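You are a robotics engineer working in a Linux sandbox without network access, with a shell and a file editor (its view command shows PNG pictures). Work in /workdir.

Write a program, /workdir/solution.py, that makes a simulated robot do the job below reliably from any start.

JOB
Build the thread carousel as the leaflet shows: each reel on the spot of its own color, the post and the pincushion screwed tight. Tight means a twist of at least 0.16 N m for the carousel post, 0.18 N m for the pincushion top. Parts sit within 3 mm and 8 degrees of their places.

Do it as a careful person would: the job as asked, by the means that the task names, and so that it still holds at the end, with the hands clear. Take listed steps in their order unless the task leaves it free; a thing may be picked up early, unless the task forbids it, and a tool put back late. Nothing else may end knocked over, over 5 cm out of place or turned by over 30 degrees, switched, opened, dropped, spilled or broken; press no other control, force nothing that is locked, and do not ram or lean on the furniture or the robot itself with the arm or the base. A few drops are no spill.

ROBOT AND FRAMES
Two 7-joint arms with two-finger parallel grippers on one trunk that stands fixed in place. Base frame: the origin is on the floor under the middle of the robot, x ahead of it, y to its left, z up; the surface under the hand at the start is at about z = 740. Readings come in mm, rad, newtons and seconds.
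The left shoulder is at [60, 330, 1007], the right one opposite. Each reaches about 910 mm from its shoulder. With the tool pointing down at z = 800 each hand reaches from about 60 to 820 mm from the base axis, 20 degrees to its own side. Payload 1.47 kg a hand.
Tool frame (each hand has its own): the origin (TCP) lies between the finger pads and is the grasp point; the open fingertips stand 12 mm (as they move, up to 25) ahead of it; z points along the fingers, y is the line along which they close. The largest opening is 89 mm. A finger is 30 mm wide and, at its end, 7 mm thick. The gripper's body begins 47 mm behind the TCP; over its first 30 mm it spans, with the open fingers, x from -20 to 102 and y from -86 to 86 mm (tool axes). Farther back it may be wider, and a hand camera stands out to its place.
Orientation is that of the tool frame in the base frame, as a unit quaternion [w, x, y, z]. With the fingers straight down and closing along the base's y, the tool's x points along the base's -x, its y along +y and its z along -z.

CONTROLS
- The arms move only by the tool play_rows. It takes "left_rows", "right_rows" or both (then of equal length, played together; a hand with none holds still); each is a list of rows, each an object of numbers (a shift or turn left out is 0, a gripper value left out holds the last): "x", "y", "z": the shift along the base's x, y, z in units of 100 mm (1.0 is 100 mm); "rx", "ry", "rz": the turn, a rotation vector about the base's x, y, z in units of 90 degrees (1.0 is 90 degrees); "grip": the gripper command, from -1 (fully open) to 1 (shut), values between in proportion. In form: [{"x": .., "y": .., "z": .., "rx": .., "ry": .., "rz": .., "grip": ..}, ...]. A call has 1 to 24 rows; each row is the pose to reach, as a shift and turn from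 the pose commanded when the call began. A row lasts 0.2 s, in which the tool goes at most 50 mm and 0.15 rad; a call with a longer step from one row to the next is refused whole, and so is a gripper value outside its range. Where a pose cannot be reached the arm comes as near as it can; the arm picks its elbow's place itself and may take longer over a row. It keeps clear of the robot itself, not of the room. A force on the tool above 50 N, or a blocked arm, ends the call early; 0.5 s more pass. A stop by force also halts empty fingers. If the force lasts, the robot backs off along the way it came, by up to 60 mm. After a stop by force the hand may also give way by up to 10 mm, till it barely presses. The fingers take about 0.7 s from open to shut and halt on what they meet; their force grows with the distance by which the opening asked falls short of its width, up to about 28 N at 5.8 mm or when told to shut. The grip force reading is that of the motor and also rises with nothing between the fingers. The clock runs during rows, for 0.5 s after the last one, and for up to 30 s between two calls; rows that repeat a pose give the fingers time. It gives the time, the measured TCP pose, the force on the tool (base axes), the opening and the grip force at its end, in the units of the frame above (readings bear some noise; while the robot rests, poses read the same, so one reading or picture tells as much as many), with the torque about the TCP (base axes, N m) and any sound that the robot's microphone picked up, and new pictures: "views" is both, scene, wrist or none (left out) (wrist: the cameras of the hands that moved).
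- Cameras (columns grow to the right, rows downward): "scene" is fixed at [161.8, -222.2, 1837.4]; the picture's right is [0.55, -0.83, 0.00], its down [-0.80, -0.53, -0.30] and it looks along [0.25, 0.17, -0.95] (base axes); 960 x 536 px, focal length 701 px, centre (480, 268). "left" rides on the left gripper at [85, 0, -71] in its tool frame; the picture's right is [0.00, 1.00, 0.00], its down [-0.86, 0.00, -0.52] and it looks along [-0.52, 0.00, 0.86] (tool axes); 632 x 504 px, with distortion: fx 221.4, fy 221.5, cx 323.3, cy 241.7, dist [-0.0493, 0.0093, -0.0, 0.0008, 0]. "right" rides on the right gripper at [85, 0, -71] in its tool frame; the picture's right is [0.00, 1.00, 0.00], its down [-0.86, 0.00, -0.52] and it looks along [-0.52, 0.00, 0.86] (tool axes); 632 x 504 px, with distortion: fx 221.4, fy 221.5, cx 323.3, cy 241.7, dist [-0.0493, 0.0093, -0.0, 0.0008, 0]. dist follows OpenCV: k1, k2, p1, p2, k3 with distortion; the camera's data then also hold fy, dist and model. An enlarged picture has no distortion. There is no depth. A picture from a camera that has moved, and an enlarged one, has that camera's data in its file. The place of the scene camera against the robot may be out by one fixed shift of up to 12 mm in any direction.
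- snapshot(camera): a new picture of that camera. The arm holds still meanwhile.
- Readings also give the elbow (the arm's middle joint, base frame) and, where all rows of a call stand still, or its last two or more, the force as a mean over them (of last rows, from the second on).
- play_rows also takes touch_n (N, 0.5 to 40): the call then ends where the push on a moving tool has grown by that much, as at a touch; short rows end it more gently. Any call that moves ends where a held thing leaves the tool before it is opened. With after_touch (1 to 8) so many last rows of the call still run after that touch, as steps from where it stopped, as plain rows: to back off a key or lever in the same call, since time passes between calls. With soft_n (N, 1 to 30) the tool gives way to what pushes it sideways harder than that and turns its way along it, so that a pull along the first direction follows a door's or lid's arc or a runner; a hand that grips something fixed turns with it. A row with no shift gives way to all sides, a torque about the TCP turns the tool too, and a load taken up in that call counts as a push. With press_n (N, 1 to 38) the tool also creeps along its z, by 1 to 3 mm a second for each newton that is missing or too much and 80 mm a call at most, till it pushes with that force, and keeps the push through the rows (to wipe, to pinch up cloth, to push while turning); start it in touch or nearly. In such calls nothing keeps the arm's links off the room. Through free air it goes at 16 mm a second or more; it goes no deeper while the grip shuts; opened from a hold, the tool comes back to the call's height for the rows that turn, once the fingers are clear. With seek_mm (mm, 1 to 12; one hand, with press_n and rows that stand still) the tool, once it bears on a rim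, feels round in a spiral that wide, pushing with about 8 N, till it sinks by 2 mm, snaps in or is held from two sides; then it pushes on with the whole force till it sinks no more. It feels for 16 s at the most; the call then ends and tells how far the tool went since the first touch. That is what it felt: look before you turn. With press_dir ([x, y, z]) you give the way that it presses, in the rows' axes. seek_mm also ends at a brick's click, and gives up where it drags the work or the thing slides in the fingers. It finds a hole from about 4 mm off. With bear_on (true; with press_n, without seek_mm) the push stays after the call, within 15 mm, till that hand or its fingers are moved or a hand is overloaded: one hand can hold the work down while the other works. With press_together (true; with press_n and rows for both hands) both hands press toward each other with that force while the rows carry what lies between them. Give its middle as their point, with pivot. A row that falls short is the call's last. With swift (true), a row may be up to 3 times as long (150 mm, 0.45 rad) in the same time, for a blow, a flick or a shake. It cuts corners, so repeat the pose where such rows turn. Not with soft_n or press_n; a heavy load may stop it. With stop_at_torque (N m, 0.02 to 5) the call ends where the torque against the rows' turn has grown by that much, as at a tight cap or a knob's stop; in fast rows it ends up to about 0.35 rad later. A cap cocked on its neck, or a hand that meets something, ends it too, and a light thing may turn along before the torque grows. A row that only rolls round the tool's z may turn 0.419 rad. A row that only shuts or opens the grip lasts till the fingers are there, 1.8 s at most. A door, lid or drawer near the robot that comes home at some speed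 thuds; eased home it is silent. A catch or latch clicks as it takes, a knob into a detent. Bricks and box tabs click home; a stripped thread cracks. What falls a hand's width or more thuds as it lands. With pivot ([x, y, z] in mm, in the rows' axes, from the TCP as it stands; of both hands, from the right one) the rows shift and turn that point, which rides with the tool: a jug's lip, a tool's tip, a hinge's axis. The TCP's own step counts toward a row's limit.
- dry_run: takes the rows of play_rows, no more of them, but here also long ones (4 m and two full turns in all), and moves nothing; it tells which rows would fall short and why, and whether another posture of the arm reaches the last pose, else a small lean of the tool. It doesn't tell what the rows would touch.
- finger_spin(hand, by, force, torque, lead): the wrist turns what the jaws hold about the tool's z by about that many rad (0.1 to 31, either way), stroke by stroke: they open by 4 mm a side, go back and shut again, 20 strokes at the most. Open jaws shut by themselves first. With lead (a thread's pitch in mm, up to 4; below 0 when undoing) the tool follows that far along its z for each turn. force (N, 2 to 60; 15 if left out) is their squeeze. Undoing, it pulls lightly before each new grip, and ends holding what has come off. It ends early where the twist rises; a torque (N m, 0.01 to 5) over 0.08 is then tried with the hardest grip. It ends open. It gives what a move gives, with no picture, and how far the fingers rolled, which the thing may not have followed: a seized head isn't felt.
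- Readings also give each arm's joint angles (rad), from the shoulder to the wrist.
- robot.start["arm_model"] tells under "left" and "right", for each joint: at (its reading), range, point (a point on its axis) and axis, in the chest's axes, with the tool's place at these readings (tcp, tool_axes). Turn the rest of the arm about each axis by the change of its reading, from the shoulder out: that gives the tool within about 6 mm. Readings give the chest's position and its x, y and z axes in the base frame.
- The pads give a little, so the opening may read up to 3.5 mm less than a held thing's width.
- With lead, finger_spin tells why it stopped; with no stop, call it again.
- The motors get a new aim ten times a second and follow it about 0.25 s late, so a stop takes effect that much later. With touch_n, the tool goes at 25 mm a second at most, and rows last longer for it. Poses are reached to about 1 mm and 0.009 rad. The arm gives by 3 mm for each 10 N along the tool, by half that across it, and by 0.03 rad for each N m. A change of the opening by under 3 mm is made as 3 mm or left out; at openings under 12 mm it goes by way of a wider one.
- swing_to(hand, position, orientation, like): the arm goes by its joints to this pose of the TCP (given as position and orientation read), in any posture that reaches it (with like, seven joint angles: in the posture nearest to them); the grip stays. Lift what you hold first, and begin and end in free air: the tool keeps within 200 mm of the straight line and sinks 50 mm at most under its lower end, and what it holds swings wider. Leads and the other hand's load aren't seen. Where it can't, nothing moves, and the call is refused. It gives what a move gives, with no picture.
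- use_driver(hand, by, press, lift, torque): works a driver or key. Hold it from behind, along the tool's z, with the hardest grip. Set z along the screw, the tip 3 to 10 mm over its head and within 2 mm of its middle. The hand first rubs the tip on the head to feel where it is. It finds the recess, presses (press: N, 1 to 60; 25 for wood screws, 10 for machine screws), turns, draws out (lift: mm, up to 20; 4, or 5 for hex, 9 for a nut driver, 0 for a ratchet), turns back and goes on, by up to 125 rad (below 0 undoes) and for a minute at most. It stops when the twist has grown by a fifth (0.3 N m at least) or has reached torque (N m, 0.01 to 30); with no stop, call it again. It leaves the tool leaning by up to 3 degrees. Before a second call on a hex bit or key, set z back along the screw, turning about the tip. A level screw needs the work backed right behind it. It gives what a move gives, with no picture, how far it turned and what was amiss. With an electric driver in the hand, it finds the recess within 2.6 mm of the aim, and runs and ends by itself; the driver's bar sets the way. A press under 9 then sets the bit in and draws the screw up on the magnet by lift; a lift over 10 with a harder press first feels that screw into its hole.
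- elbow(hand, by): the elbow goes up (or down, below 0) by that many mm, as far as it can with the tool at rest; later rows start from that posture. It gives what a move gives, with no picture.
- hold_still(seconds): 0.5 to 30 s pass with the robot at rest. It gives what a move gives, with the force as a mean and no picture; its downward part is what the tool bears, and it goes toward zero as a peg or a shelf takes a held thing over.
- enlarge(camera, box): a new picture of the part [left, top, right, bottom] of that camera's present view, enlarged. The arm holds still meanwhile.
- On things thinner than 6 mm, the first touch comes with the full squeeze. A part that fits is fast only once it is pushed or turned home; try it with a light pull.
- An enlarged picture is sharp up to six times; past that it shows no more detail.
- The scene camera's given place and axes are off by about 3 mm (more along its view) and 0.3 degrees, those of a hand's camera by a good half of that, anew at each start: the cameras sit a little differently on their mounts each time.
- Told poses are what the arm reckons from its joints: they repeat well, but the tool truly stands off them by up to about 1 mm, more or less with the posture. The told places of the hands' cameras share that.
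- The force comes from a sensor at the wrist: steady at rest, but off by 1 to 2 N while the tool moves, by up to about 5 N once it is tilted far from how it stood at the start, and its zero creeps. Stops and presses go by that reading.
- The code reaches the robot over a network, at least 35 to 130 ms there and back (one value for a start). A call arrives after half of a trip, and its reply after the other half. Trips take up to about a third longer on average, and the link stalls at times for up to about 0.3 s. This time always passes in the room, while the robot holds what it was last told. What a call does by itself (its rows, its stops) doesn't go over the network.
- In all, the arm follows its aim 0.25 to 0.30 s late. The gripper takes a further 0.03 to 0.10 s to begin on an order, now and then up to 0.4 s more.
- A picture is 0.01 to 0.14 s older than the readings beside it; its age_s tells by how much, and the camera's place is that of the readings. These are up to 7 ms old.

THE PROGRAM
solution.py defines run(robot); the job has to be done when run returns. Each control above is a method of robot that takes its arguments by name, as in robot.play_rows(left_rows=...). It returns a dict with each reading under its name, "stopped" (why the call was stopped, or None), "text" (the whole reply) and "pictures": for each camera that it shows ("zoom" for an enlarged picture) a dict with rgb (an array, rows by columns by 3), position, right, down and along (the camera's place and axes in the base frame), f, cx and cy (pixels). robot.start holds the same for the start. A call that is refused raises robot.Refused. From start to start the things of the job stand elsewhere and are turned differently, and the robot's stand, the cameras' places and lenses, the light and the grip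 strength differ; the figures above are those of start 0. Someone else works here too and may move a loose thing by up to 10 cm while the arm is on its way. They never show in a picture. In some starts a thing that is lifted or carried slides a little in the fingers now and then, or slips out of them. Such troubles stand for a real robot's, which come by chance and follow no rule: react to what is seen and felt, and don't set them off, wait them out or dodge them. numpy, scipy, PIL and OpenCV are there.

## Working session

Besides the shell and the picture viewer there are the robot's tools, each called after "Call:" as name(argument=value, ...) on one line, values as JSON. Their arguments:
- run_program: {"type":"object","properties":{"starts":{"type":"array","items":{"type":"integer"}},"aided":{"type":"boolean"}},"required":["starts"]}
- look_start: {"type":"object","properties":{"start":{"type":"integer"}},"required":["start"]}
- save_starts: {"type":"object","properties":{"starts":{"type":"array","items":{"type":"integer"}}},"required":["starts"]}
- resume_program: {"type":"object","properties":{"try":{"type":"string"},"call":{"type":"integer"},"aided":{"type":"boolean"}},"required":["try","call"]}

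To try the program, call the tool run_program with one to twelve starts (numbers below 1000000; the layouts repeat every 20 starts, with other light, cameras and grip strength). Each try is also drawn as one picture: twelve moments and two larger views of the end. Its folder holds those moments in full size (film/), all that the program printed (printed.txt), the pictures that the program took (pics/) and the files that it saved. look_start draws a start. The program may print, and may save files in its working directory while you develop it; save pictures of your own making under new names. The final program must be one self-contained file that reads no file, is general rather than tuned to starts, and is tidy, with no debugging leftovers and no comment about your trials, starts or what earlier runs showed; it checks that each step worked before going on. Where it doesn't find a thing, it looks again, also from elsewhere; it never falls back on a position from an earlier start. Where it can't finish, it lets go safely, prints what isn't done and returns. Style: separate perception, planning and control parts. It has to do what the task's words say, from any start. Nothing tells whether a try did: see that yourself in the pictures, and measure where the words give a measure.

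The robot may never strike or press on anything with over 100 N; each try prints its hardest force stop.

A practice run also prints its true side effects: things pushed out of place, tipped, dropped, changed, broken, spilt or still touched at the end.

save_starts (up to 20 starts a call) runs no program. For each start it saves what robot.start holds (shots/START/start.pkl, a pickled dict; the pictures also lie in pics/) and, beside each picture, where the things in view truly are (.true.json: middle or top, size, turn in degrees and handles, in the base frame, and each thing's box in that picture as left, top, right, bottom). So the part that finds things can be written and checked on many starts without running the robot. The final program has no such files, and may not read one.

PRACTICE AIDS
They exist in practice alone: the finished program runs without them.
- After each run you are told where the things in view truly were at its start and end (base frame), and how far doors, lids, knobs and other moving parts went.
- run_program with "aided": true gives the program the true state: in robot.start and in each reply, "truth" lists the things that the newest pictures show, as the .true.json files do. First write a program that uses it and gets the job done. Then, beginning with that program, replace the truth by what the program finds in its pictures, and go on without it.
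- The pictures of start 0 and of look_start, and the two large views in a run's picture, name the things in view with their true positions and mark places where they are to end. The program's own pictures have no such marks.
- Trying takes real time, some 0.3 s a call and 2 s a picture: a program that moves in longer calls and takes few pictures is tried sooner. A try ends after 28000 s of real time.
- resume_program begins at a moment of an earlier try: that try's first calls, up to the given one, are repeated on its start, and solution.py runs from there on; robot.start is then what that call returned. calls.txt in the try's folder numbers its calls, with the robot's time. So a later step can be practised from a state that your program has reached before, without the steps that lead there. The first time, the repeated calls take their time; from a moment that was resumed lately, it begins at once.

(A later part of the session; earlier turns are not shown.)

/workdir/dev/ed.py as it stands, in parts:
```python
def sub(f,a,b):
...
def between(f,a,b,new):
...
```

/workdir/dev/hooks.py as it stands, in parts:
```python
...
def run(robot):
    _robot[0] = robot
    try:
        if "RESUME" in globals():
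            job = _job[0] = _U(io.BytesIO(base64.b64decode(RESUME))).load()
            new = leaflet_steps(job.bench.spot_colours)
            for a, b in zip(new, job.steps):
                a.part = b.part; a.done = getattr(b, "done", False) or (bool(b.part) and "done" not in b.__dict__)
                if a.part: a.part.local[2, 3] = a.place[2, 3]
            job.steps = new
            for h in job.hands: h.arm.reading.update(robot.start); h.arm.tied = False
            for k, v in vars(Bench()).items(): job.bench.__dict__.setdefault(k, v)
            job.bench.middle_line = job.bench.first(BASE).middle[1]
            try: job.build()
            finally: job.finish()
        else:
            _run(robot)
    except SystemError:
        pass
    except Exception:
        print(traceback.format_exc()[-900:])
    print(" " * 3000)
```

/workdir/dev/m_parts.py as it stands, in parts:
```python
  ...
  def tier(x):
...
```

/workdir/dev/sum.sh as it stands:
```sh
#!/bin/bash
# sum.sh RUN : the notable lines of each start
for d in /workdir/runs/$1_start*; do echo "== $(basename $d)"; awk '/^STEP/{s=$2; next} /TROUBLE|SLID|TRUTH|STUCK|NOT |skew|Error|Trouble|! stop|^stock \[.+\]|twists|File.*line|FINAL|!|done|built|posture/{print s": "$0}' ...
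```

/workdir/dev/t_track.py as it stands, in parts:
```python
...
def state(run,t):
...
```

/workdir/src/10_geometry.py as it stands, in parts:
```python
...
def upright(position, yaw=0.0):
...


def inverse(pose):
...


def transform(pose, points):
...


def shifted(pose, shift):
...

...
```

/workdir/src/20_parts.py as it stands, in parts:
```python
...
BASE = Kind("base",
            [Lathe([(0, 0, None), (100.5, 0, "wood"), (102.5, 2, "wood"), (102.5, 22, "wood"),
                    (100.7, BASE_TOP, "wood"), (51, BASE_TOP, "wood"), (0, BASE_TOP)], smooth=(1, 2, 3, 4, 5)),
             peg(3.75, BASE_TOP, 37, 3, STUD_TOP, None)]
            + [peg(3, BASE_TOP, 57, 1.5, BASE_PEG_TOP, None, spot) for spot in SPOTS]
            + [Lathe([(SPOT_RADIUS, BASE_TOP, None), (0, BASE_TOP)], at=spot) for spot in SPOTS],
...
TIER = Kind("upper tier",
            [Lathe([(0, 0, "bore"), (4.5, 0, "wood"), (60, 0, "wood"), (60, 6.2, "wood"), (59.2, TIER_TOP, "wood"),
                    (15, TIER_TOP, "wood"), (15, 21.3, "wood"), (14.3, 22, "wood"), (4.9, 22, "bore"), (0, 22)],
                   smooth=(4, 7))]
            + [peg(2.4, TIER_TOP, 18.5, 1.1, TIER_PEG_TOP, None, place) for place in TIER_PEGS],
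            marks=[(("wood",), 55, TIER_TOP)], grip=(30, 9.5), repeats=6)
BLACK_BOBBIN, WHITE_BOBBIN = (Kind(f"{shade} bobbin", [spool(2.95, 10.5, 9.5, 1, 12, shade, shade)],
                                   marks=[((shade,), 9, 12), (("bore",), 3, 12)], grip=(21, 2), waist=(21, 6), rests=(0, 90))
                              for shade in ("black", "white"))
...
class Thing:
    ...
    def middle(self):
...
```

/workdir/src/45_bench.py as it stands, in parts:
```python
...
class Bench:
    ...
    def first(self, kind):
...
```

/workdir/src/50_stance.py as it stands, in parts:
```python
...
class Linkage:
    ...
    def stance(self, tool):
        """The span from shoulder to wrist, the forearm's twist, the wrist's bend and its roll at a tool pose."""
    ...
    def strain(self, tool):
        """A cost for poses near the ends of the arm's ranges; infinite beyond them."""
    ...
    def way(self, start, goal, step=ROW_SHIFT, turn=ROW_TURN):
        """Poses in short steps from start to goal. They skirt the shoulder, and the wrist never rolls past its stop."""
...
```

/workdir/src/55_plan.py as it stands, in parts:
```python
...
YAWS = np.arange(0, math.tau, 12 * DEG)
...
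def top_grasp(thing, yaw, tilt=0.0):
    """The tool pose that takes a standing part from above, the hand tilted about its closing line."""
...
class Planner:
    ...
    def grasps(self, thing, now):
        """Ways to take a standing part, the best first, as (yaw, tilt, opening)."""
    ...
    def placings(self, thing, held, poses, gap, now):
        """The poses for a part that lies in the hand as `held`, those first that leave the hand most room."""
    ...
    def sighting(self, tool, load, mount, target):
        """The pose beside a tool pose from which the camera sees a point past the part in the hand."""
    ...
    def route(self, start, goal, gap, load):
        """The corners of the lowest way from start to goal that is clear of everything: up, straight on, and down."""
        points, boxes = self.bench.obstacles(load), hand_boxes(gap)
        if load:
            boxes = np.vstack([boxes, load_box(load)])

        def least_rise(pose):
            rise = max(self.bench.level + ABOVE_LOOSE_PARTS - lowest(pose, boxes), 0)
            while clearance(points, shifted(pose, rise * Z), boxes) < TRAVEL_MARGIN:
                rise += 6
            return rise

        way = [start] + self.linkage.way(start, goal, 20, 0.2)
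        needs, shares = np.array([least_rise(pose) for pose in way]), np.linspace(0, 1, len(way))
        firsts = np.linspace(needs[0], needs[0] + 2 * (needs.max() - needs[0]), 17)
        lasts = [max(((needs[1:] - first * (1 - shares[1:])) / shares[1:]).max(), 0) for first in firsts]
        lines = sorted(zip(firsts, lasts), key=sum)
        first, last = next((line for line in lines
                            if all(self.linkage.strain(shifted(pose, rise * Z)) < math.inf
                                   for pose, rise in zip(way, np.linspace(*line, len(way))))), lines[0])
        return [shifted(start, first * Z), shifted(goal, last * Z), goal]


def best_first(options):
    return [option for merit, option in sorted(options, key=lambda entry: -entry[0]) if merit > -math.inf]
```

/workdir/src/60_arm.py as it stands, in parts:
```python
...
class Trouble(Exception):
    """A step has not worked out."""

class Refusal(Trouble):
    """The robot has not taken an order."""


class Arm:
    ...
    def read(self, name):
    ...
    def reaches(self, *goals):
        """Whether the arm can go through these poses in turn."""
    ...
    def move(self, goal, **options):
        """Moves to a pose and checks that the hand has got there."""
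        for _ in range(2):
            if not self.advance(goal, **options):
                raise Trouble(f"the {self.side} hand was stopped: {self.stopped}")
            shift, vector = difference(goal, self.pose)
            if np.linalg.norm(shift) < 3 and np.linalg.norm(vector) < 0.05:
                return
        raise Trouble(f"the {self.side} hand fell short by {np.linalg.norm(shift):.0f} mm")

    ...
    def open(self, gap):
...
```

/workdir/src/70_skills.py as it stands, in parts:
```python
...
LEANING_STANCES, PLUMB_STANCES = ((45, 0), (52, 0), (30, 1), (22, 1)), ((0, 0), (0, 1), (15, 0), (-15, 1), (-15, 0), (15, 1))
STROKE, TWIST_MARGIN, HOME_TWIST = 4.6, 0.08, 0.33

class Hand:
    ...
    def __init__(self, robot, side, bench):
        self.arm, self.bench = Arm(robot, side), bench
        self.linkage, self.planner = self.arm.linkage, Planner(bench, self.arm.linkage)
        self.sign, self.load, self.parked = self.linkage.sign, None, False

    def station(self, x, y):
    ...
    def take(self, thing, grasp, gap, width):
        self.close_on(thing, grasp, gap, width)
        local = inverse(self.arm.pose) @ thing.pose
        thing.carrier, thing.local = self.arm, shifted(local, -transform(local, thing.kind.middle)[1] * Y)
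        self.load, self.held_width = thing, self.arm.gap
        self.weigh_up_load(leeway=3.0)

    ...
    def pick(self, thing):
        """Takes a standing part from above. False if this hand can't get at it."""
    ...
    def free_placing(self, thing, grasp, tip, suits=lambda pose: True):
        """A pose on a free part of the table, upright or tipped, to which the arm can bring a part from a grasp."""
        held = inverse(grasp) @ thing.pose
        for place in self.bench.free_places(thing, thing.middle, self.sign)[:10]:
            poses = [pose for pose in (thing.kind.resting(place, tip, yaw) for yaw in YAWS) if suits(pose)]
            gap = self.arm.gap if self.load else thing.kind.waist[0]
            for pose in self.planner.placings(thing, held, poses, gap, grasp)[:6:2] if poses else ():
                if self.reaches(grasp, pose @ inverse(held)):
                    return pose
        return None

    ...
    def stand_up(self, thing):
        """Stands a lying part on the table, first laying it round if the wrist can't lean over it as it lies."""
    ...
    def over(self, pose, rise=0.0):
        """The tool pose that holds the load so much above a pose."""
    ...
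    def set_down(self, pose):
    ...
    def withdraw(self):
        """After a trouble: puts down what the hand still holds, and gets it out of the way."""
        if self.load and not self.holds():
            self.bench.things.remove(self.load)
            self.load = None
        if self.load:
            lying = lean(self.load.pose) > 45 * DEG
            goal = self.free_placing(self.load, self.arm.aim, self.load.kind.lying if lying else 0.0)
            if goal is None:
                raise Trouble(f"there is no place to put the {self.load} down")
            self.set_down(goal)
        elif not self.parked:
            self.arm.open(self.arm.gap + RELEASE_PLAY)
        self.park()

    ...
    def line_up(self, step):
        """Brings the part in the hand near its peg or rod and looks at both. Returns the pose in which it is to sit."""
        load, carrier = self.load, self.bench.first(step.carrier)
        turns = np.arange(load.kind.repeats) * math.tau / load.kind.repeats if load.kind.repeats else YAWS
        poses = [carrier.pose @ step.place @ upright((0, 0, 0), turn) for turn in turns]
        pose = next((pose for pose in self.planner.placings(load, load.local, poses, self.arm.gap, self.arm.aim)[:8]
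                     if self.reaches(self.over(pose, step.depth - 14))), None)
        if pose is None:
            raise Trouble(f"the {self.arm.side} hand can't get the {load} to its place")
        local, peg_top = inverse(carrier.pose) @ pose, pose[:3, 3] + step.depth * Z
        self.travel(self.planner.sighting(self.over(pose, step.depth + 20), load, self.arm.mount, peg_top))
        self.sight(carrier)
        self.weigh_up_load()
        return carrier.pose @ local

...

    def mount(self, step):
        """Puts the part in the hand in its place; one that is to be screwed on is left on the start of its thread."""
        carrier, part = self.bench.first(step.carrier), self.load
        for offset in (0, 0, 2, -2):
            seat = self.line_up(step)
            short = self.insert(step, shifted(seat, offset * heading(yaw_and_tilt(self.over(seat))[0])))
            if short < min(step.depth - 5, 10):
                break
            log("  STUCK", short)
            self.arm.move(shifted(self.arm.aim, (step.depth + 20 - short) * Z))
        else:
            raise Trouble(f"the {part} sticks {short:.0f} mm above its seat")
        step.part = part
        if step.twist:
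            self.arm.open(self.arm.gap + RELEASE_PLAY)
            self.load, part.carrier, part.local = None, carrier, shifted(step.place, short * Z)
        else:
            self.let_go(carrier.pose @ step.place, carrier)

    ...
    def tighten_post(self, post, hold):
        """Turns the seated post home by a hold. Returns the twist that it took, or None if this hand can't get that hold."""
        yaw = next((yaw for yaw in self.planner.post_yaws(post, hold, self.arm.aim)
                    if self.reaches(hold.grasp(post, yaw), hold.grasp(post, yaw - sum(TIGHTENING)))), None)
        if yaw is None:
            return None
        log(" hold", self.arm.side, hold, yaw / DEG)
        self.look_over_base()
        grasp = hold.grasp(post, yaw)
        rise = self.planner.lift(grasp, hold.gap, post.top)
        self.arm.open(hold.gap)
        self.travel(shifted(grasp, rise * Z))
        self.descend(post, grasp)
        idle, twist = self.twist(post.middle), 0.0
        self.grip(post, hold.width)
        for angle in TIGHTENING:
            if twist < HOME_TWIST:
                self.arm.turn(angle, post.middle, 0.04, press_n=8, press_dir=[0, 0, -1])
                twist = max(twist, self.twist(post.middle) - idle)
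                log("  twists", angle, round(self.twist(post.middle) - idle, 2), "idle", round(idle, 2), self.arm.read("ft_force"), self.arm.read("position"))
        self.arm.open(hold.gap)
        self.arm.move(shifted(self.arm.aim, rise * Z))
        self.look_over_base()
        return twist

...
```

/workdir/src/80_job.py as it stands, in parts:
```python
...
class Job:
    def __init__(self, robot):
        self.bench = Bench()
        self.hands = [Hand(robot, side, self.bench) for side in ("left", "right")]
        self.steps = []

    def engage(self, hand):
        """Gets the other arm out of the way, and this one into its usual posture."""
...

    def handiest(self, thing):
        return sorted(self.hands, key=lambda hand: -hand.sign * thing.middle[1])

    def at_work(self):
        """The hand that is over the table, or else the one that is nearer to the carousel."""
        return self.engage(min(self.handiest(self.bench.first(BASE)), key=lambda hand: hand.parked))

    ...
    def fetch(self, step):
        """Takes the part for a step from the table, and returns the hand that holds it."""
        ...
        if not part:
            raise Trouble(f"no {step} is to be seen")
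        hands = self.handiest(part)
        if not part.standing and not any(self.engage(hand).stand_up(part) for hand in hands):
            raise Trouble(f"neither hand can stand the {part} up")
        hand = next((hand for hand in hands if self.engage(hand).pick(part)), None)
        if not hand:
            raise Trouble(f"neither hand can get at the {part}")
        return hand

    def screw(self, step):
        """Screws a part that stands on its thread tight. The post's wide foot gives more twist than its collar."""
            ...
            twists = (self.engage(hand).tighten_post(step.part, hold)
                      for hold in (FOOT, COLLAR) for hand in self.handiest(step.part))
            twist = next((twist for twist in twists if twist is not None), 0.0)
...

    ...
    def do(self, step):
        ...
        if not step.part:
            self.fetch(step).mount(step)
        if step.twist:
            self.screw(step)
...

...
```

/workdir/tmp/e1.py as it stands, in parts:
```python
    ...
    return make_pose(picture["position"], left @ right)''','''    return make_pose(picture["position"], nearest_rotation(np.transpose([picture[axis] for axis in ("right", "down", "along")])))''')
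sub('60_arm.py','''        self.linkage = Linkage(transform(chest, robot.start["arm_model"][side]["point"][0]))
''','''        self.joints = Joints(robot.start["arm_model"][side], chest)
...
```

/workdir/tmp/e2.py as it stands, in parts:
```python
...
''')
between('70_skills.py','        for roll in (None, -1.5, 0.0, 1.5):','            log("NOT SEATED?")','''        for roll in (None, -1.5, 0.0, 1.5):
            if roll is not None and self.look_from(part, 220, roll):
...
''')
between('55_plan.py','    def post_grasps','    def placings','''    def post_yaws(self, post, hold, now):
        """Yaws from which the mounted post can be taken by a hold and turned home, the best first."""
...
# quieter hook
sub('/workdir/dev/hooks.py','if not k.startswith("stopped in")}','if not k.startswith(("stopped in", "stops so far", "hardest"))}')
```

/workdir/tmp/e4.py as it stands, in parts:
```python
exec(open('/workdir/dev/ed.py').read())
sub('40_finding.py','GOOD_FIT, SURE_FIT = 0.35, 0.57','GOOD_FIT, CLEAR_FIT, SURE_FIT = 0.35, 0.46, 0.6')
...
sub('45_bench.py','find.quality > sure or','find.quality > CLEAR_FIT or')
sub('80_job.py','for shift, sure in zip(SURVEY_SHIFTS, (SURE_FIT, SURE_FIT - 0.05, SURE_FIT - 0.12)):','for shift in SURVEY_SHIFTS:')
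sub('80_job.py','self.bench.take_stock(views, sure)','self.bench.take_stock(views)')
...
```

Call:
run_program(starts=[15,16,18,1,10,7], aided=true)

```text
start 15: the program ran to its end; ended at 796 s after 618 calls; force stops 0; side effects: none; picture: runs/043_start15/film.png
truly, at the start (base frame, mm): quilting thread reel middle [483.0, 378.0, 763.0], turned -4.0 degrees; quilting thread reel middle [297.0, 417.0, 763.0], turned 55.0 degrees; quilting thread reel middle [421.0, 437.0, 763.0], turned 163.0 degrees; quilting thread reel middle [498.0, 482.0, 763.0], turned 75.0 degrees; quilting thread reel middle [457.0, 301.0, 763.0], turned -7.0 degrees; quilting thread reel middle [335.0, 535.0, 763.0], turned 80.0 degrees; quilting thread reel middle [376.0, -56.0, 763.0], turned 140.0 degrees; quilting thread reel middle [669.0, 469.0, 763.0], turned -152.0 degrees; upper tier middle [498.0, -135.0, 751.0], turned -92.0 degrees; brass thimble middle [300.0, -91.0, 751.0], turned 62.0 degrees; wound bobbin middle [284.0, -333.0, 746.0], turned 152.0 degrees; wound bobbin middle [246.0, -178.0, 746.0], turned -143.0 degrees; brass thimble middle [241.0, 59.0, 751.0], turned 4.0 degrees; wound bobbin middle [341.0, 244.0, 746.0], turned -95.0 degrees; wound bobbin middle [682.0, -243.0, 746.0], turned 131.0 degrees; ribbon roll middle [499.0, -373.0, 750.0], turned -23.0 degrees
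truly, at the end (base frame, mm): quilting thread reel middle [350.0, 101.0, 787.0], turned -104.0 degrees; quilting thread reel middle [371.0, 49.0, 787.0], turned 123.0 degrees; quilting thread reel middle [423.0, 27.0, 787.0], turned 63.0 degrees; quilting thread reel middle [476.0, 48.0, 787.0], turned -8.0 degrees; quilting thread reel middle [498.0, 99.0, 787.0], turned -75.0 degrees; quilting thread reel middle [477.0, 152.0, 787.0], turned 15.0 degrees; quilting thread reel middle [424.0, 175.0, 787.0], turned 152.0 degrees; quilting thread reel middle [372.0, 153.0, 787.0], turned 108.0 degrees; upper tier middle [424.0, 100.0, 860.0], turned -91.0 degrees; brass thimble middle [379.0, 101.0, 867.0], turned 73.0 degrees; wound bobbin middle [448.0, 138.0, 862.0], turned -162.0 degrees; wound bobbin middle [403.0, 139.0, 862.0], turned -133.0 degrees; brass thimble middle [468.0, 99.0, 867.0], turned 28.0 degrees; wound bobbin middle [401.0, 62.0, 862.0], turned -121.0 degrees; wound bobbin middle [446.0, 61.0, 862.0], turned 166.0 degrees; ribbon roll middle [424.0, 100.0, 881.0], turned 29.0 degrees

start 16: the program ran to its end; ended at 864 s after 652 calls; force stops 0; side effects: none; picture: runs/043_start16/film.png
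truly, at the start (base frame, mm): quilting thread reel middle [455.0, 270.0, 763.0], turned -127.0 degrees; quilting thread reel middle [246.0, 363.0, 763.0], turned -92.0 degrees; quilting thread reel middle [460.0, 465.0, 763.0], turned 97.0 degrees; quilting thread reel middle [241.0, 503.0, 763.0], turned -141.0 degrees; quilting thread reel middle [588.0, 387.0, 763.0], turned -88.0 degrees; quilting thread reel middle [340.0, 274.0, 763.0], turned -18.0 degrees; quilting thread reel middle [481.0, 394.0, 763.0], turned -7.0 degrees; quilting thread reel middle [383.0, 402.0, 763.0], turned -5.0 degrees; upper tier middle [482.0, -168.0, 751.0], turned 110.0 degrees; brass thimble middle [507.0, -52.0, 751.0], turned 6.0 degrees; wound bobbin middle [429.0, -58.0, 746.0], turned 164.0 degrees; wound bobbin middle [269.0, -27.0, 746.0], turned 14.0 degrees; brass thimble middle [328.0, -274.0, 751.0], turned 73.0 degrees; wound bobbin middle [588.0, -69.0, 746.0], turned -44.0 degrees; wound bobbin middle [637.0, -199.0, 746.0], turned 121.0 degrees; ribbon roll middle [306.0, -348.0, 750.0], turned 82.0 degrees
truly, at the end (base frame, mm): quilting thread reel middle [351.0, 100.0, 787.0], turned -67.0 degrees; quilting thread reel middle [372.0, 48.0, 787.0], turned 161.0 degrees; quilting thread reel middle [425.0, 27.0, 787.0], turned 18.0 degrees; quilting thread reel middle [478.0, 48.0, 787.0], turned 87.0 degrees; quilting thread reel middle [499.0, 101.0, 787.0], turned -47.0 degrees; quilting thread reel middle [477.0, 153.0, 787.0], turned -77.0 degrees; quilting thread reel middle [424.0, 174.0, 787.0], turned 19.0 degrees; quilting thread reel middle [373.0, 152.0, 787.0], turned -101.0 degrees; upper tier middle [425.0, 101.0, 860.0], turned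 145.0 degrees; brass thimble middle [380.0, 105.0, 867.0], turned 50.0 degrees; wound bobbin middle [399.0, 64.0, 862.0], turned -162.0 degrees; wound bobbin middle [406.0, 141.0, 862.0], turned 9.0 degrees; brass thimble middle [469.0, 97.0, 867.0], turned 92.0 degrees; wound bobbin middle [451.0, 137.0, 862.0], turned -73.0 degrees; wound bobbin middle [443.0, 60.0, 862.0], turned 140.0 degrees; ribbon roll middle [425.0, 100.0, 881.0], turned 149.0 degrees

start 18: the program ran to its end; ended at 644 s after 703 calls; force stops 0; side effects: car bobbin4 is still touched; picture: runs/043_start18/film.png
truly, at the start (base frame, mm): quilting thread reel middle [372.0, 425.0, 763.0], turned -47.0 degrees; quilting thread reel middle [312.0, 526.0, 763.0], turned 32.0 degrees; quilting thread reel middle [557.0, 418.0, 763.0], turned -142.0 degrees; quilting thread reel middle [420.0, 502.0, 763.0], turned -61.0 degrees; quilting thread reel middle [587.0, 355.0, 763.0], turned -143.0 degrees; quilting thread reel middle [369.0, 335.0, 763.0], turned 130.0 degrees; quilting thread reel middle [559.0, 493.0, 763.0], turned -9.0 degrees; quilting thread reel middle [692.0, 516.0, 763.0], turned 29.0 degrees; upper tier middle [658.0, -162.0, 751.0], turned -176.0 degrees; brass thimble middle [349.0, -3.0, 751.0], turned 174.0 degrees; wound bobbin middle [289.0, 145.0, 746.0], turned 113.0 degrees; wound bobbin middle [327.0, 60.0, 746.0], turned -8.0 degrees; brass thimble middle [302.0, -268.0, 751.0], turned 72.0 degrees; wound bobbin middle [402.0, -29.0, 746.0], turned 160.0 degrees; wound bobbin middle [371.0, -257.0, 746.0], turned 135.0 degrees; ribbon roll middle [491.0, -189.0, 750.0], turned -127.0 degrees
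truly, at the end (base frame, mm): quilting thread reel middle [401.0, 150.0, 787.0], turned -143.0 degrees; quilting thread reel middle [422.0, 98.0, 787.0], turned 84.0 degrees; quilting thread reel middle [475.0, 76.0, 787.0], turned 146.0 degrees; quilting thread reel middle [528.0, 98.0, 787.0], turned -157.0 degrees; quilting thread reel middle [549.0, 150.0, 787.0], turned -107.0 degrees; quilting thread reel middle [527.0, 203.0, 787.0], turned 83.0 degrees; quilting thread reel middle [475.0, 224.0, 787.0], turned 14.0 degrees; quilting thread reel middle [422.0, 202.0, 787.0], turned -67.0 degrees; upper tier middle [475.0, 150.0, 860.0], turned -150.0 degrees; brass thimble middle [349.0, -3.0, 751.0], turned 174.0 degrees; wound bobbin middle [289.0, 145.0, 746.0], turned 113.0 degrees; wound bobbin middle [498.0, 112.0, 862.0], turned 23.0 degrees; brass thimble middle [302.0, -268.0, 751.0], turned 72.0 degrees; wound bobbin middle [501.0, 179.0, 996.0], turned 137.0 degrees; wound bobbin middle [452.0, 189.0, 862.0], turned 172.0 degrees; ribbon roll middle [491.0, -189.0, 750.0], turned -127.0 degrees

start 1: the program ran to its end; ended at 852 s after 663 calls; force stops 0; side effects: none; picture: runs/043_start1/film.png
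truly, at the start (base frame, mm): quilting thread reel middle [476.0, 185.0, 763.0], turned -138.0 degrees; quilting thread reel middle [323.0, 186.0, 763.0], turned -102.0 degrees; quilting thread reel middle [252.0, 298.0, 763.0], turned 42.0 degrees; quilting thread reel middle [384.0, 218.0, 763.0], turned 149.0 degrees; quilting thread reel middle [262.0, 213.0, 763.0], turned 123.0 degrees; quilting thread reel middle [341.0, 304.0, 763.0], turned 173.0 degrees; quilting thread reel middle [454.0, 325.0, 763.0], turned 139.0 degrees; quilting thread reel middle [582.0, 92.0, 763.0], turned 118.0 degrees; upper tier middle [440.0, -227.0, 751.0], turned 116.0 degrees; brass thimble middle [556.0, -237.0, 751.0], turned 132.0 degrees; wound bobbin middle [503.0, -465.0, 746.0], turned -143.0 degrees; wound bobbin middle [299.0, -197.0, 746.0], turned 107.0 degrees; brass thimble middle [594.0, -121.0, 751.0], turned 27.0 degrees; wound bobbin middle [543.0, -343.0, 746.0], turned 166.0 degrees; wound bobbin middle [406.0, -351.0, 746.0], turned 153.0 degrees; ribbon roll middle [251.0, -330.0, 750.0], turned -111.0 degrees
truly, at the end (base frame, mm): quilting thread reel middle [351.0, 1.0, 787.0], turned -45.0 degrees; quilting thread reel middle [372.0, -52.0, 787.0], turned 174.0 degrees; quilting thread reel middle [424.0, -74.0, 787.0], turned -21.0 degrees; quilting thread reel middle [477.0, -53.0, 787.0], turned 179.0 degrees; quilting thread reel middle [499.0, 0.0, 787.0], turned 168.0 degrees; quilting thread reel middle [477.0, 52.0, 787.0], turned -176.0 degrees; quilting thread reel middle [425.0, 74.0, 787.0], turned 40.0 degrees; quilting thread reel middle [373.0, 52.0, 787.0], turned 80.0 degrees; upper tier middle [424.0, 0.0, 860.0], turned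 149.0 degrees; brass thimble middle [379.0, 0.0, 867.0], turned 168.0 degrees; wound bobbin middle [401.0, -39.0, 862.0], turned -84.0 degrees; wound bobbin middle [446.0, -39.0, 862.0], turned 119.0 degrees; brass thimble middle [469.0, -1.0, 867.0], turned 62.0 degrees; wound bobbin middle [447.0, 38.0, 862.0], turned 178.0 degrees; wound bobbin middle [403.0, 38.0, 862.0], turned -161.0 degrees; ribbon roll middle [425.0, 0.0, 881.0], turned -136.0 degrees

start 10: the program ran to its end; ended at 859 s after 650 calls; force stops 0; side effects: none; picture: runs/043_start10/film.png
truly, at the start (base frame, mm): quilting thread reel middle [257.0, 202.0, 763.0], turned 101.0 degrees; quilting thread reel middle [355.0, 259.0, 763.0], turned -147.0 degrees; quilting thread reel middle [394.0, 152.0, 763.0], turned 162.0 degrees; quilting thread reel middle [517.0, 344.0, 763.0], turned 114.0 degrees; quilting thread reel middle [413.0, 403.0, 763.0], turned 38.0 degrees; quilting thread reel middle [515.0, 221.0, 763.0], turned 142.0 degrees; quilting thread reel middle [351.0, 93.0, 763.0], turned -177.0 degrees; quilting thread reel middle [243.0, 39.0, 763.0], turned -5.0 degrees; upper tier middle [486.0, -275.0, 751.0], turned -94.0 degrees; brass thimble middle [578.0, -275.0, 751.0], turned 69.0 degrees; wound bobbin middle [290.0, -503.0, 746.0], turned -44.0 degrees; wound bobbin middle [286.0, -67.0, 746.0], turned -87.0 degrees; brass thimble middle [498.0, -500.0, 751.0], turned 107.0 degrees; wound bobbin middle [639.0, -249.0, 746.0], turned -74.0 degrees; wound bobbin middle [319.0, -202.0, 746.0], turned -177.0 degrees; ribbon roll middle [356.0, -392.0, 750.0], turned -49.0 degrees
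truly, at the end (base frame, mm): quilting thread reel middle [351.0, -49.0, 787.0], turned -154.0 degrees; quilting thread reel middle [372.0, -102.0, 787.0], turned 125.0 degrees; quilting thread reel middle [424.0, -123.0, 787.0], turned 98.0 degrees; quilting thread reel middle [478.0, -102.0, 787.0], turned 35.0 degrees; quilting thread reel middle [499.0, -50.0, 787.0], turned 47.0 degrees; quilting thread reel middle [477.0, 3.0, 787.0], turned 162.0 degrees; quilting thread reel middle [425.0, 24.0, 787.0], turned -120.0 degrees; quilting thread reel middle [372.0, 2.0, 787.0], turned -45.0 degrees; upper tier middle [425.0, -49.0, 860.0], turned -90.0 degrees; brass thimble middle [470.0, -49.0, 867.0], turned 132.0 degrees; wound bobbin middle [403.0, -88.0, 862.0], turned 27.0 degrees; wound bobbin middle [403.0, -11.0, 862.0], turned -99.0 degrees; brass thimble middle [381.0, -50.0, 867.0], turned -156.0 degrees; wound bobbin middle [447.0, -11.0, 862.0], turned -41.0 degrees; wound bobbin middle [448.0, -88.0, 862.0], turned -165.0 degrees; ribbon roll middle [425.0, -50.0, 881.0], turned 28.0 degrees

start 7: the program ran to its end; ended at 815 s after 612 calls; force stops 0; side effects: none; picture: runs/043_start7/film.png
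truly, at the start (base frame, mm): quilting thread reel middle [392.0, 265.0, 763.0], turned 9.0 degrees; quilting thread reel middle [606.0, 262.0, 763.0], turned -134.0 degrees; quilting thread reel middle [644.0, -77.0, 763.0], turned -18.0 degrees; quilting thread reel middle [307.0, 276.0, 763.0], turned -56.0 degrees; quilting thread reel middle [385.0, 193.0, 763.0], turned -103.0 degrees; quilting thread reel middle [435.0, 425.0, 763.0], turned 75.0 degrees; quilting thread reel middle [369.0, 325.0, 763.0], turned -35.0 degrees; quilting thread reel middle [508.0, 401.0, 763.0], turned 164.0 degrees; upper tier middle [465.0, -137.0, 751.0], turned 2.0 degrees; brass thimble middle [614.0, -126.0, 751.0], turned 159.0 degrees; wound bobbin middle [369.0, -432.0, 746.0], turned -6.0 degrees; wound bobbin middle [729.0, -184.0, 746.0], turned 151.0 degrees; brass thimble middle [331.0, -43.0, 751.0], turned -137.0 degrees; wound bobbin middle [426.0, -286.0, 746.0], turned 179.0 degrees; wound bobbin middle [633.0, 16.0, 746.0], turned -88.0 degrees; ribbon roll middle [346.0, -157.0, 750.0], turned 0.0 degrees
truly, at the end (base frame, mm): quilting thread reel middle [400.0, 50.0, 787.0], turned 93.0 degrees; quilting thread reel middle [422.0, -3.0, 787.0], turned 179.0 degrees; quilting thread reel middle [474.0, -24.0, 787.0], turned -88.0 degrees; quilting thread reel middle [526.0, -2.0, 787.0], turned -119.0 degrees; quilting thread reel middle [548.0, 50.0, 787.0], turned -151.0 degrees; quilting thread reel middle [526.0, 102.0, 787.0], turned 27.0 degrees; quilting thread reel middle [474.0, 124.0, 787.0], turned -12.0 degrees; quilting thread reel middle [422.0, 102.0, 787.0], turned 66.0 degrees; upper tier middle [475.0, 50.0, 860.0], turned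 29.0 degrees; brass thimble middle [430.0, 52.0, 867.0], turned -179.0 degrees; wound bobbin middle [452.0, 12.0, 862.0], turned 53.0 degrees; wound bobbin middle [497.0, 11.0, 862.0], turned -162.0 degrees; brass thimble middle [519.0, 50.0, 867.0], turned -115.0 degrees; wound bobbin middle [498.0, 88.0, 862.0], turned -170.0 degrees; wound bobbin middle [453.0, 89.0, 862.0], turned -65.0 degrees; ribbon roll middle [475.0, 50.0, 881.0], turned 36.0 degrees
```

```bash
cd /workdir; dev/sum.sh 043 170 30
```

```text
== 043_start1
0: twists 0.5 0.23 idle 0.0 [-1.6, -2.1, 7.2] [431.1, -5.4, 794.0]
0: twists 0.1 0.15 idle 0.0 [-1.5, -1.7, 7.4] [430.6, -6.0, 792.9]
0: twists 0.1 0.11 idle 0.0 [-1.2, -2.9, 7.5] [430.3, -7.0, 792.6]
0: twists 0.1 0.45 idle 0.0 [-1.8, -3.0, 7.3] [429.1, -7.0, 792.1]
3: TROUBLE: the fingers met something on their way to the green reel.
16: skew 0.2532060244815506
18: twists 1.85 0.28 [-1.9, -1.3, -0.6]
18: FINAL skew 0.402490546212101
18: The carousel is built.
== 043_start10
0: posture [2.161, -0.859, -2.454, 1.351, 0.328, 2.032, -2.302]
0: twists 0.5 0.32 idle -0.01 [-1.0, -0.9, 6.8] [430.7, -54.5, 795.0]
0: twists 0.1 0.21 idle -0.01 [-1.1, -1.8, 5.8] [430.8, -55.3, 794.5]
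0: twists 0.1 0.1 idle -0.01 [-1.6, -1.4, 7.8] [430.4, -56.0, 793.3]
0: twists 0.1 0.44 idle -0.01 [-1.2, -3.3, 8.4] [430.0, -57.0, 793.1]
3: TRUTH quilting thread reel true-new [0.45 0.08 0.56] true-old [-0.22 -0.61 0.68] tilt 0 est 0.2 0.2
4: SLID [ 0.88 -0.54 -0.01] [0.23 0.1 0.01] 0.94
4: TRUTH quilting thread reel true-new [0.24 0.39 0.02] true-old [ 0.22 -0.64 0.03] tilt 0 est 0.4 0.2
6: SLID [-0.95 -0.09 -0.27] [ 0.23 -0.04 0. ] 0.92
6: TRUTH quilting thread reel true-new [-0.07 0.03 0.24] true-old [-0.75 0.69 0.51] tilt 0 est 0.1 0.1
12: TROUBLE: the white bobbin is not where it was.
16: skew 0.03457609415559045
16: ! 725.7 {'the right tool went since the first touch': [-1.7, 0.2, -40.1]}
16: ! stop 725.7 stopped in row 2 (right hand): it sank and bears again, or is held from two sides; the commanded pose is now the measured one
18: twists 1.85 0.82 [-1.0, 0.0, -0.7]
18: FINAL skew 0.2333107919558098
18: The carousel is built.
== 043_start15
0: STUCK 16.59784177408335
0: twists 0.5 0.48 idle 0.1 [0.6, -1.1, 6.2] [432.0, 104.2, 794.6]
1: TRUTH quilting thread reel true-new [ 0.31 -0.67 -0.08] true-old [-0.51 -0.19 0.19] tilt 0 est 0.3 0.2
7: SLID [-1. 0.62 0.03] [-0.23 -0.17 -0. ] 0.94
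7: TRUTH quilting thread reel true-new [ 0.35 -0.9 0.77] true-old [-0.32 0.06 0.74] tilt 0 est 0.2 0.3
8: SLID [ 0.11 0.07 -4.84] [0.04 0.02 0.02] 0.96
8: TRUTH quilting thread reel true-new [-0.14 -0.73 -0.53] true-old [-0.2 -0.61 4.31] tilt 0 est 0.0 0.0
9: ! 479.2 {'the right tool went since the first touch': [-0.1, -1.4, -62.2]}
9: ! stop 479.2 stopped in row 2 (right hand): it sank and bears again, or is held from two sides; the commanded pose is now the measured one
16: skew -0.700766207940244
16: STUCK 51.75363069849209
16: ! 669.6 {'the right tool went since the first touch': [-0.3, -1.0, -39.9]}
16: ! stop 669.6 stopped in row 2 (right hand): it sank and bears again, or is held from two sides; the commanded pose is now the measured one
18: twists 1.85 0.49 [-0.1, -2.6, 0.2]
18: FINAL skew -0.19868437556765212
18: The carousel is built.
== 043_start16
0: twists 0.5 0.37 idle -0.05 [-3.4, -1.5, 6.9] [425.5, 90.5, 794.1]
1: SLID [-0.86 0.21 -0.51] [ 0.14 -0.11 0.02] 0.91
1: TRUTH quilting thread reel true-new [-0.62 0.06 0.71] true-old [-0.74 0.94 1.21] tilt 0 est 0.1 0.0
2: SLID [ 1.07 0.13 -0.48] [ 0.14 0.05 -0. ] 0.92
2: TRUTH quilting thread reel true-new [-0.28 -0. -0.05] true-old [ 0.5 -0.75 0.43] tilt 0 est 0.2 0.1
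8: ! stop 446.9 stopped in row 8 (left hand): the held thing left the tool; the commanded pose is now the measured one
8: TROUBLE: the left hand was stopped: stopped in row 8 (left hand): the held thing left the tool; the commanded pose is now the measured one.
13: SLID [-0.02 -0.24 -2.09] [ 0.11 -0.13 0. ] 0.89
13: TRUTH wound bobbin true-new [-0.7 -0.48 0.39] true-old [-0.74 -0.71 2.48] tilt 0 est 0.3 0.1
16: skew -0.05635859234208155
16: ! 733.7 {'the right tool went since the first touch': [-0.8, -0.6, -40.0]}
16: ! stop 733.7 stopped in row 2 (right hand): it sank and bears again, or is held from two sides; the commanded pose is now the measured one
18: twists 1.85 0.26 [-0.1, -0.6, 1.9]
18: FINAL skew -5.5006943765453915
18: The carousel is built.
== 043_start18
0: SLID [-1.6 0.78 2.64] [-0.03 -1.68 -0.01] 0.68
0: TRUTH wound bobbin true-new [-137.14 -108.89 -128.68] true-old [-138.61 -107.91 -131.33] tilt 0 est 1.7 0.2
0: twists 0.5 0.22 idle 0.13 [-2.8, -0.5, 4.6] [473.8, 142.1, 794.1]
0: twists 0.1 0.13 idle 0.13 [-3.0, -0.2, 6.6] [473.2, 142.7, 792.4]
0: twists 0.1 0.11 idle 0.13 [-4.4, 0.1, 5.2] [472.1, 142.8, 791.8]
0: twists 0.1 0.06 idle 0.13 [-4.7, 2.5, 8.7] [472.2, 144.0, 791.4]
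5: SLID [-1.58 0.14 -0.14] [0.17 0.15 0. ] 0.93
5: TRUTH quilting thread reel true-new [-0.42 -0.24 0.5 ] true-old [-1.93 -0.7 0.63] tilt 0 est 0.2 0.1
9: SLID [-0.51 -0.87 -0.07] [-0.01 0.04 0.11] 0.84
9: TRUTH upper tier true-new [ 0.19 -0.06 0.02] true-old [ 0.13 -1.07 0.09] tilt 0 est 0.2 0.1
12: TROUBLE: the right hand fell short by 4 mm.
12: TROUBLE: there is no place to put the white bobbin down.
12: TROUBLE: there is no place to put the white bobbin down.
12: TROUBLE: there is no place to put the white bobbin down.
12: TROUBLE: there is no place to put the white bobbin down.
12: TROUBLE: there is no place to put the white bobbin down.
12: TROUBLE: there is no place to put the white bobbin down.
12: TROUBLE: there is no place to put the white bobbin down.
12: TROUBLE: there is no place to put the white bobbin down.
12: TROUBLE: there is no place to put the white bobbin down.
12: NOT done: white bobbin, white bobbin, thimble, thimble, ribbon roll, tape measure, pincushion.
== 043_start7
0: twists 0.5 0.49 idle 0.05 [-1.8, 1.6, 6.3] [479.9, 55.1, 794.5]
13: SLID [-0.58 -0.89 0.16] [ 0.26 -0.12 -0.12] 0.82
13: TRUTH wound bobbin true-new [ 0.71 -0.06 0.21] true-old [ 0.03 -0.88 0.05] tilt 0 est 0.2 0.1
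16: skew -0.7999474666949161
16: ! 683.7 {'the right tool went since the first touch': [-0.6, -0.3, -39.8]}
16: ! stop 683.7 stopped in row 2 (right hand): it sank and bears again, or is held from two sides; the commanded pose is now the measured one
18: twists 1.85 0.74 [-0.9, -0.1, 0.1]
18: FINAL skew -0.8163918677067683
18: The carousel is built.
```

```bash
cd /workdir && sed 's/  */ /g' runs/043_start18/printed.txt | awk '/^STEP 11/{p=1} p' | cut -c1-200 | head -50; grep -n "" runs/043_start18/calls.txt | sed -n '440,470p' | cut -c1-160; sed 's/  */ /g' runs/043_start1/printed.txt | awk '/^STEP 3/{p=1} p' | cut -c1-200 | head -16
```

```text
STEP 11 black bobbin t=539.2
 elbow right 72.0 [0.141, -0.696, -0.309, 2.515, -0.199, 1.304, -1.62] [339.8, -400.3, 1000.0]
 -> 26.0 [-0.099, -0.661, -0.119, 2.519, -0.072, 1.285, -1.747] [340.1, -399.9, 999.8]
 pick black bobbin left 24 0 43
 settle black bobbin v093 [327.61 60.02 739.88] [ 0.87 -0.93 -0.12] -0.0 0.85 0.84
 grip 20.4 [0.7, -0.1, 0.7] 21.7 [0.363, 0.138, 0.407, 2.58, -0.124, 0.438, -1.843]
 held v094 [ 0.17 0.17 -0.18] 0.76 0.91
 settle base v095 [475.24 150.17 739.9 ] [-0.09 0.17 -0.1 ] -0.1 0.81 0.47
 settle upper tier v096 [475.18 150.66 848.92] [0.08 0.22 0.02] -0.1 0.86 0.86
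 held v097 [-0.07 -0.57 -0.26] 0.81 0.82
 above [ 0.36 0. 17.52]
 in [0.46 0.2 0.22] [0.3, -0.5, 1.2] 20.0 False
 settle black bobbin v098 [497.84 112.03 855.89] [ 0.02 0.26 -0. ] -0.0 0.87 0.79
STEP 12 white bobbin t=569.8
 pick white bobbin right 324 0 43
 settle white bobbin v099 [402.4 -28.73 739.82] [ 0.84 -0.91 -0.18] -0.0 0.76 0.77
 grip 20.8 [0.0, -0.3, -0.2] 21.9 [0.431, 0.325, 0.281, 2.297, -0.168, 0.536, -1.669]
 held v100 [-0.05 -0.01 0.03] 0.76 0.27
TROUBLE: the right hand fell short by 4 mm.
TROUBLE: there is no place to put the white bobbin down.
TROUBLE: there is no place to put the white bobbin down.
TROUBLE: there is no place to put the white bobbin down.
TROUBLE: there is no place to put the white bobbin down.
Giving up: 5 attempts have failed.
TROUBLE: there is no place to put the white bobbin down.
TROUBLE: there is no place to put the white bobbin down.
TROUBLE: there is no place to put the white bobbin down.
TROUBLE: there is no place to put the white bobbin down.
TROUBLE: there is no place to put the white bobbin down.
NOT done: white bobbin, white bobbin, thimble, thimble, ribbon roll, tape measure, pincushion.
 
440:440 591.4 s dry_run
441:441 591.6 s dry_run
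442:442 591.7 s dry_run
443:443 592.0 s dry_run
444:444 592.1 s dry_run
445:445 592.3 s dry_run
446:446 592.5 s dry_run
447:447 592.7 s dry_run
448:448 592.9 s dry_run
449:449 593.1 s dry_run
450:450 593.2 s dry_run
451:451 593.4 s dry_run
452:452 593.6 s dry_run
453:453 593.9 s dry_run
454:454 594.0 s dry_run
455:455 594.2 s dry_run
456:456 594.4 s dry_run
457:457 594.5 s dry_run
458:458 594.7 s dry_run
459:459 594.9 s dry_run
460:460 595.0 s dry_run
461:461 595.2 s dry_run
462:462 595.4 s dry_run
463:463 595.5 s dry_run
464:464 595.8 s dry_run
465:465 596.0 s dry_run
466:466 596.2 s dry_run
467:467 596.5 s dry_run
468:468 596.6 s dry_run
469:469 596.8 s dry_run
470:470 597.1 s dry_run
STEP 3 green reel t=319.1
 pick green reel left 156 0 54
 settle green reel v053 [383.98 218.42 739.82] [ 0.74 -1.42 -0.18] 0.0 0.90 0.89
TROUBLE: the fingers met something on their way to the green reel.
 elbow left 84.0 [0.197, -0.712, -0.356, 2.517, -0.236, 1.307, -1.588] [339.7, 402.6, 999.9]
 -> 49.0 [0.019, -0.677, -0.218, 2.52, -0.14, 1.286, -1.682] [339.9, 402.4, 999.7]
 base [(0.08, 0.62, [-0.2, 0.2], 0.0), (0.0, 0.62, [-0.2, 0.2], 0.0), (0.08, 0.67, [-0.5, -0.4], -0.2), (0.0, 0.67, [-0.6, -0.4], -0.2), (0.08, 0.71, [-0.3, -0.5], -0.2), (0.0, 0.72, [-0.3, -0.5], -0.
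stock [] v054
[('orange reel', [387.0, 175.0, 763.0], 0, 0.63)]
STEP 3 green reel t=351.2
 pick green reel left 72 0 54
 settle green reel v074 [384.45 218.36 739.91] [ 0.37 0.17 -0.09] -0.0 0.92 0.91
 grip 31.2 [0.2, 0.4, 0.1] 25.5 [0.422, -0.038, -0.094, 2.702, -0.003, 0.48, -1.555]
 held v075 [ 0.03 -0.23 0.04] 0.89 0.73
 settle base v076 [425.28 0.55 740.09] [0.18 0.65 0.09] 0.2 0.86 0.51
 held v077 [ 0.25 -0.23 -0.45] 0.90 0.69
```

```bash
cd /workdir && cat > tmp/e5.py <<'E'
exec(open('/workdir/dev/ed.py').read())
between('55_plan.py','        lines = sorted(zip(firsts, lasts), key=sum)','def best_first','''        for first, last in sorted(zip(firsts, lasts), key=sum):
            if all(self.linkage.strain(shifted(pose, rise * Z)) < math.inf
                   for pose, rise in zip(way, np.linspace(first, last, len(way)))):
                return [shifted(start, first * Z), shifted(goal, last * Z), goal]
        return [shifted(way[corner], needs[corner] * Z) for corner in arch_over(needs)] + [goal]


def arch_over(heights):
    """The indices of the corners of the lowest arch that spans a row of heights."""
    corners = [0]
    while corners[-1] < len(heights) - 1:
        ahead = np.arange(len(heights) - 1, corners[-1], -1)
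        corners.append(ahead[np.argmax((heights[ahead] - heights[corners[-1]]) / (ahead - corners[-1]))])
    return corners


''')
sub('55_plan.py','''        """The corners of the lowest way from start to goal that is clear of everything: up, straight on, and down."""''',
'''        """The corners of a low, clear way from start to goal: up, straight on and down, or an arch where reach is short."""''')
sub('70_skills.py','''            gap = self.arm.gap if self.load else thing.kind.waist[0]
            for pose in self.planner.placings(thing, held, poses, gap, grasp)[:6:2] if poses else ():
                if self.reaches(grasp, pose @ inverse(held)):
''','''            for pose in self.planner.placings(thing, held, poses, gap, grasp)[:6:2] if poses else ():
                if self.reaches(*before, pose @ inverse(held)):
''')
sub('70_skills.py','''        held = inverse(grasp) @ thing.pose
''','''        held = inverse(grasp) @ thing.pose
        before, gap = ([], self.arm.gap) if self.load else ([grasp], thing.kind.waist[0])
''')
sub('70_skills.py','''            if goal is None:
                raise Trouble(f"there is no place to put the {self.load} down")
            self.set_down(goal)
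''','''            self.set_down(self.taken_from if goal is None else goal)
''')
sub('70_skills.py','''        local = inverse(self.arm.pose) @ thing.pose
''','''        self.taken_from, local = thing.pose, inverse(self.arm.pose) @ thing.pose
''')
sub('70_skills.py','''        self.sign, self.load, self.parked = self.linkage.sign, None, False
''','''        self.sign, self.parked = self.linkage.sign, False
        self.load, self.held_width, self.taken_from = None, 0.0, None
''')
sub('70_skills.py','HOME_TWIST = 4.6, 0.08, 0.33','MOST_TWIST = 4.6, 0.08, 0.6')
sub('70_skills.py','twist < HOME_TWIST','twist < MOST_TWIST')
sub('80_job.py','''    def handiest(self, thing):
        return sorted(self.hands, key=lambda hand: -hand.sign * thing.middle[1])
''','''    def handiest(self, *places):
        """The hands, first the one on whose side the places lie."""
        return sorted(self.hands, key=lambda hand: -hand.sign * sum(place[1] for place in places))
''')
sub('80_job.py','self.handiest(self.bench.first(BASE))','self.handiest(self.bench.first(BASE).middle)')
sub('80_job.py','self.handiest(step.part)','self.handiest(step.part.middle)')
sub('80_job.py','''        hands = self.handiest(part)
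        if not part.standing and not any(self.engage(hand).stand_up(part) for hand in hands):
            raise Trouble(f"neither hand can stand the {part} up")
        hand = next((hand for hand in hands if self.engage(hand).pick(part)), None)
        if not hand:
            raise Trouble(f"neither hand can get at the {part}")
        return hand
''','''        if not part.standing and not any(self.engage(hand).stand_up(part) for hand in self.handiest(part.middle)):
            raise Trouble(f"neither hand can stand the {part} up")
        seat = transform(self.bench.first(step.carrier).pose, step.place[:3, 3])
        for hand in sorted(self.handiest(part.middle, seat), key=lambda hand: hand in self.unable):
            if self.engage(hand).pick(part):
                return hand
        raise Trouble(f"neither hand can get at the {part}")
''')
sub('80_job.py','''        self.steps = []

''','''        self.steps, self.unable = [], []

''')
sub('80_job.py','''            self.fetch(step).mount(step)
''','''            self.mount(step)
''')
sub('80_job.py','''    def screw(self, step):''','''    def mount(self, step):
        """Brings a part to its place. If one hand can't reach that, the next attempt goes to the other."""
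        hand, self.unable = self.fetch(step), []
        try:
            hand.mount(step)
        except OutOfReach:
            self.unable = [hand]
            raise

    def screw(self, step):''')
sub('60_arm.py','''class Refusal(Trouble):''','''class OutOfReach(Trouble):
    """A hand can't get to where it is needed."""


class Refusal(Trouble):''')
sub('60_arm.py','raise Trouble(f"the {self.side} hand fell short','raise OutOfReach(f"the {self.side} hand fell short')
sub('70_skills.py','''raise Trouble(f"the {self.arm.side} hand can't get the {load} to its place")''','''raise OutOfReach(f"the {self.arm.side} hand can't get the {load} to its place")''')
sub('/workdir/dev/hooks.py','            job.steps = new\n','            job.steps = new; job.unable = []\n')
E
python tmp/e5.py && dev/build.sh && cat > tmp/t_route.py <<'E'
exec(open('/workdir/dev/t_track.py').read().split("if __name__")[0])
job=state('043_start18',569); b=job.bench; h=job.hands[1]; tier=b.first(TIER)
bob=[t for t in b.things if t.kind is WHITE_BOBBIN and t.middle[1]<0][0]
yaw,tilt,gap=h.planner.grasps(bob,h.arm.aim)[0]; g=top_grasp(bob,yaw,tilt); h.arm.aim=g
class C: pose=g
bob.local=inverse(g)@bob.pose; bob.carrier=C; h.load=bob
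for step in job.steps[12:16]:
    poses=[tier.pose@step.place@upright((0,0,0),t) for t in YAWS]
    ps=h.planner.placings(bob,bob.local,poses,21,g)
    if not ps: print('none'); continue
    pose=ps[0]; goal=h.planner.sighting(h.over(pose,step.depth+20),bob,h.arm.mount,pose[:3,3]+step.depth*Z)
    r=h.planner.route(g,goal,21,bob); print(pose[:3,3],[(c[:3,3].round().tolist(),round(h.linkage.stance(c)[0])) for c in r])
E
python tmp/t_route.py
```

```text
2134 solution.py
[497.54 189.71 855.9 ] [([402.0, -28.0, 825.0], 386), ([474.0, 121.0, 964.0], 574), ([481.0, 136.0, 969.0], 590), ([495.0, 166.0, 966.0], 619), ([503.0, 181.0, 947.0], 628), ([503.0, 181.0, 917.0], 620)]
[452.82 111.61 855.9 ] [([402.0, -28.0, 825.0], 386), ([458.0, 103.0, 933.0], 540), ([458.0, 103.0, 917.0], 535)]
[520.18 150.81 855.9 ] [([402.0, -28.0, 825.0], 386), ([528.0, 145.0, 967.0], 626), ([528.0, 145.0, 917.0], 611)]
[430.18 150.5  855.9 ] [([402.0, -28.0, 825.0], 386), ([439.0, 146.0, 959.0], 569), ([439.0, 146.0, 917.0], 556)]
```

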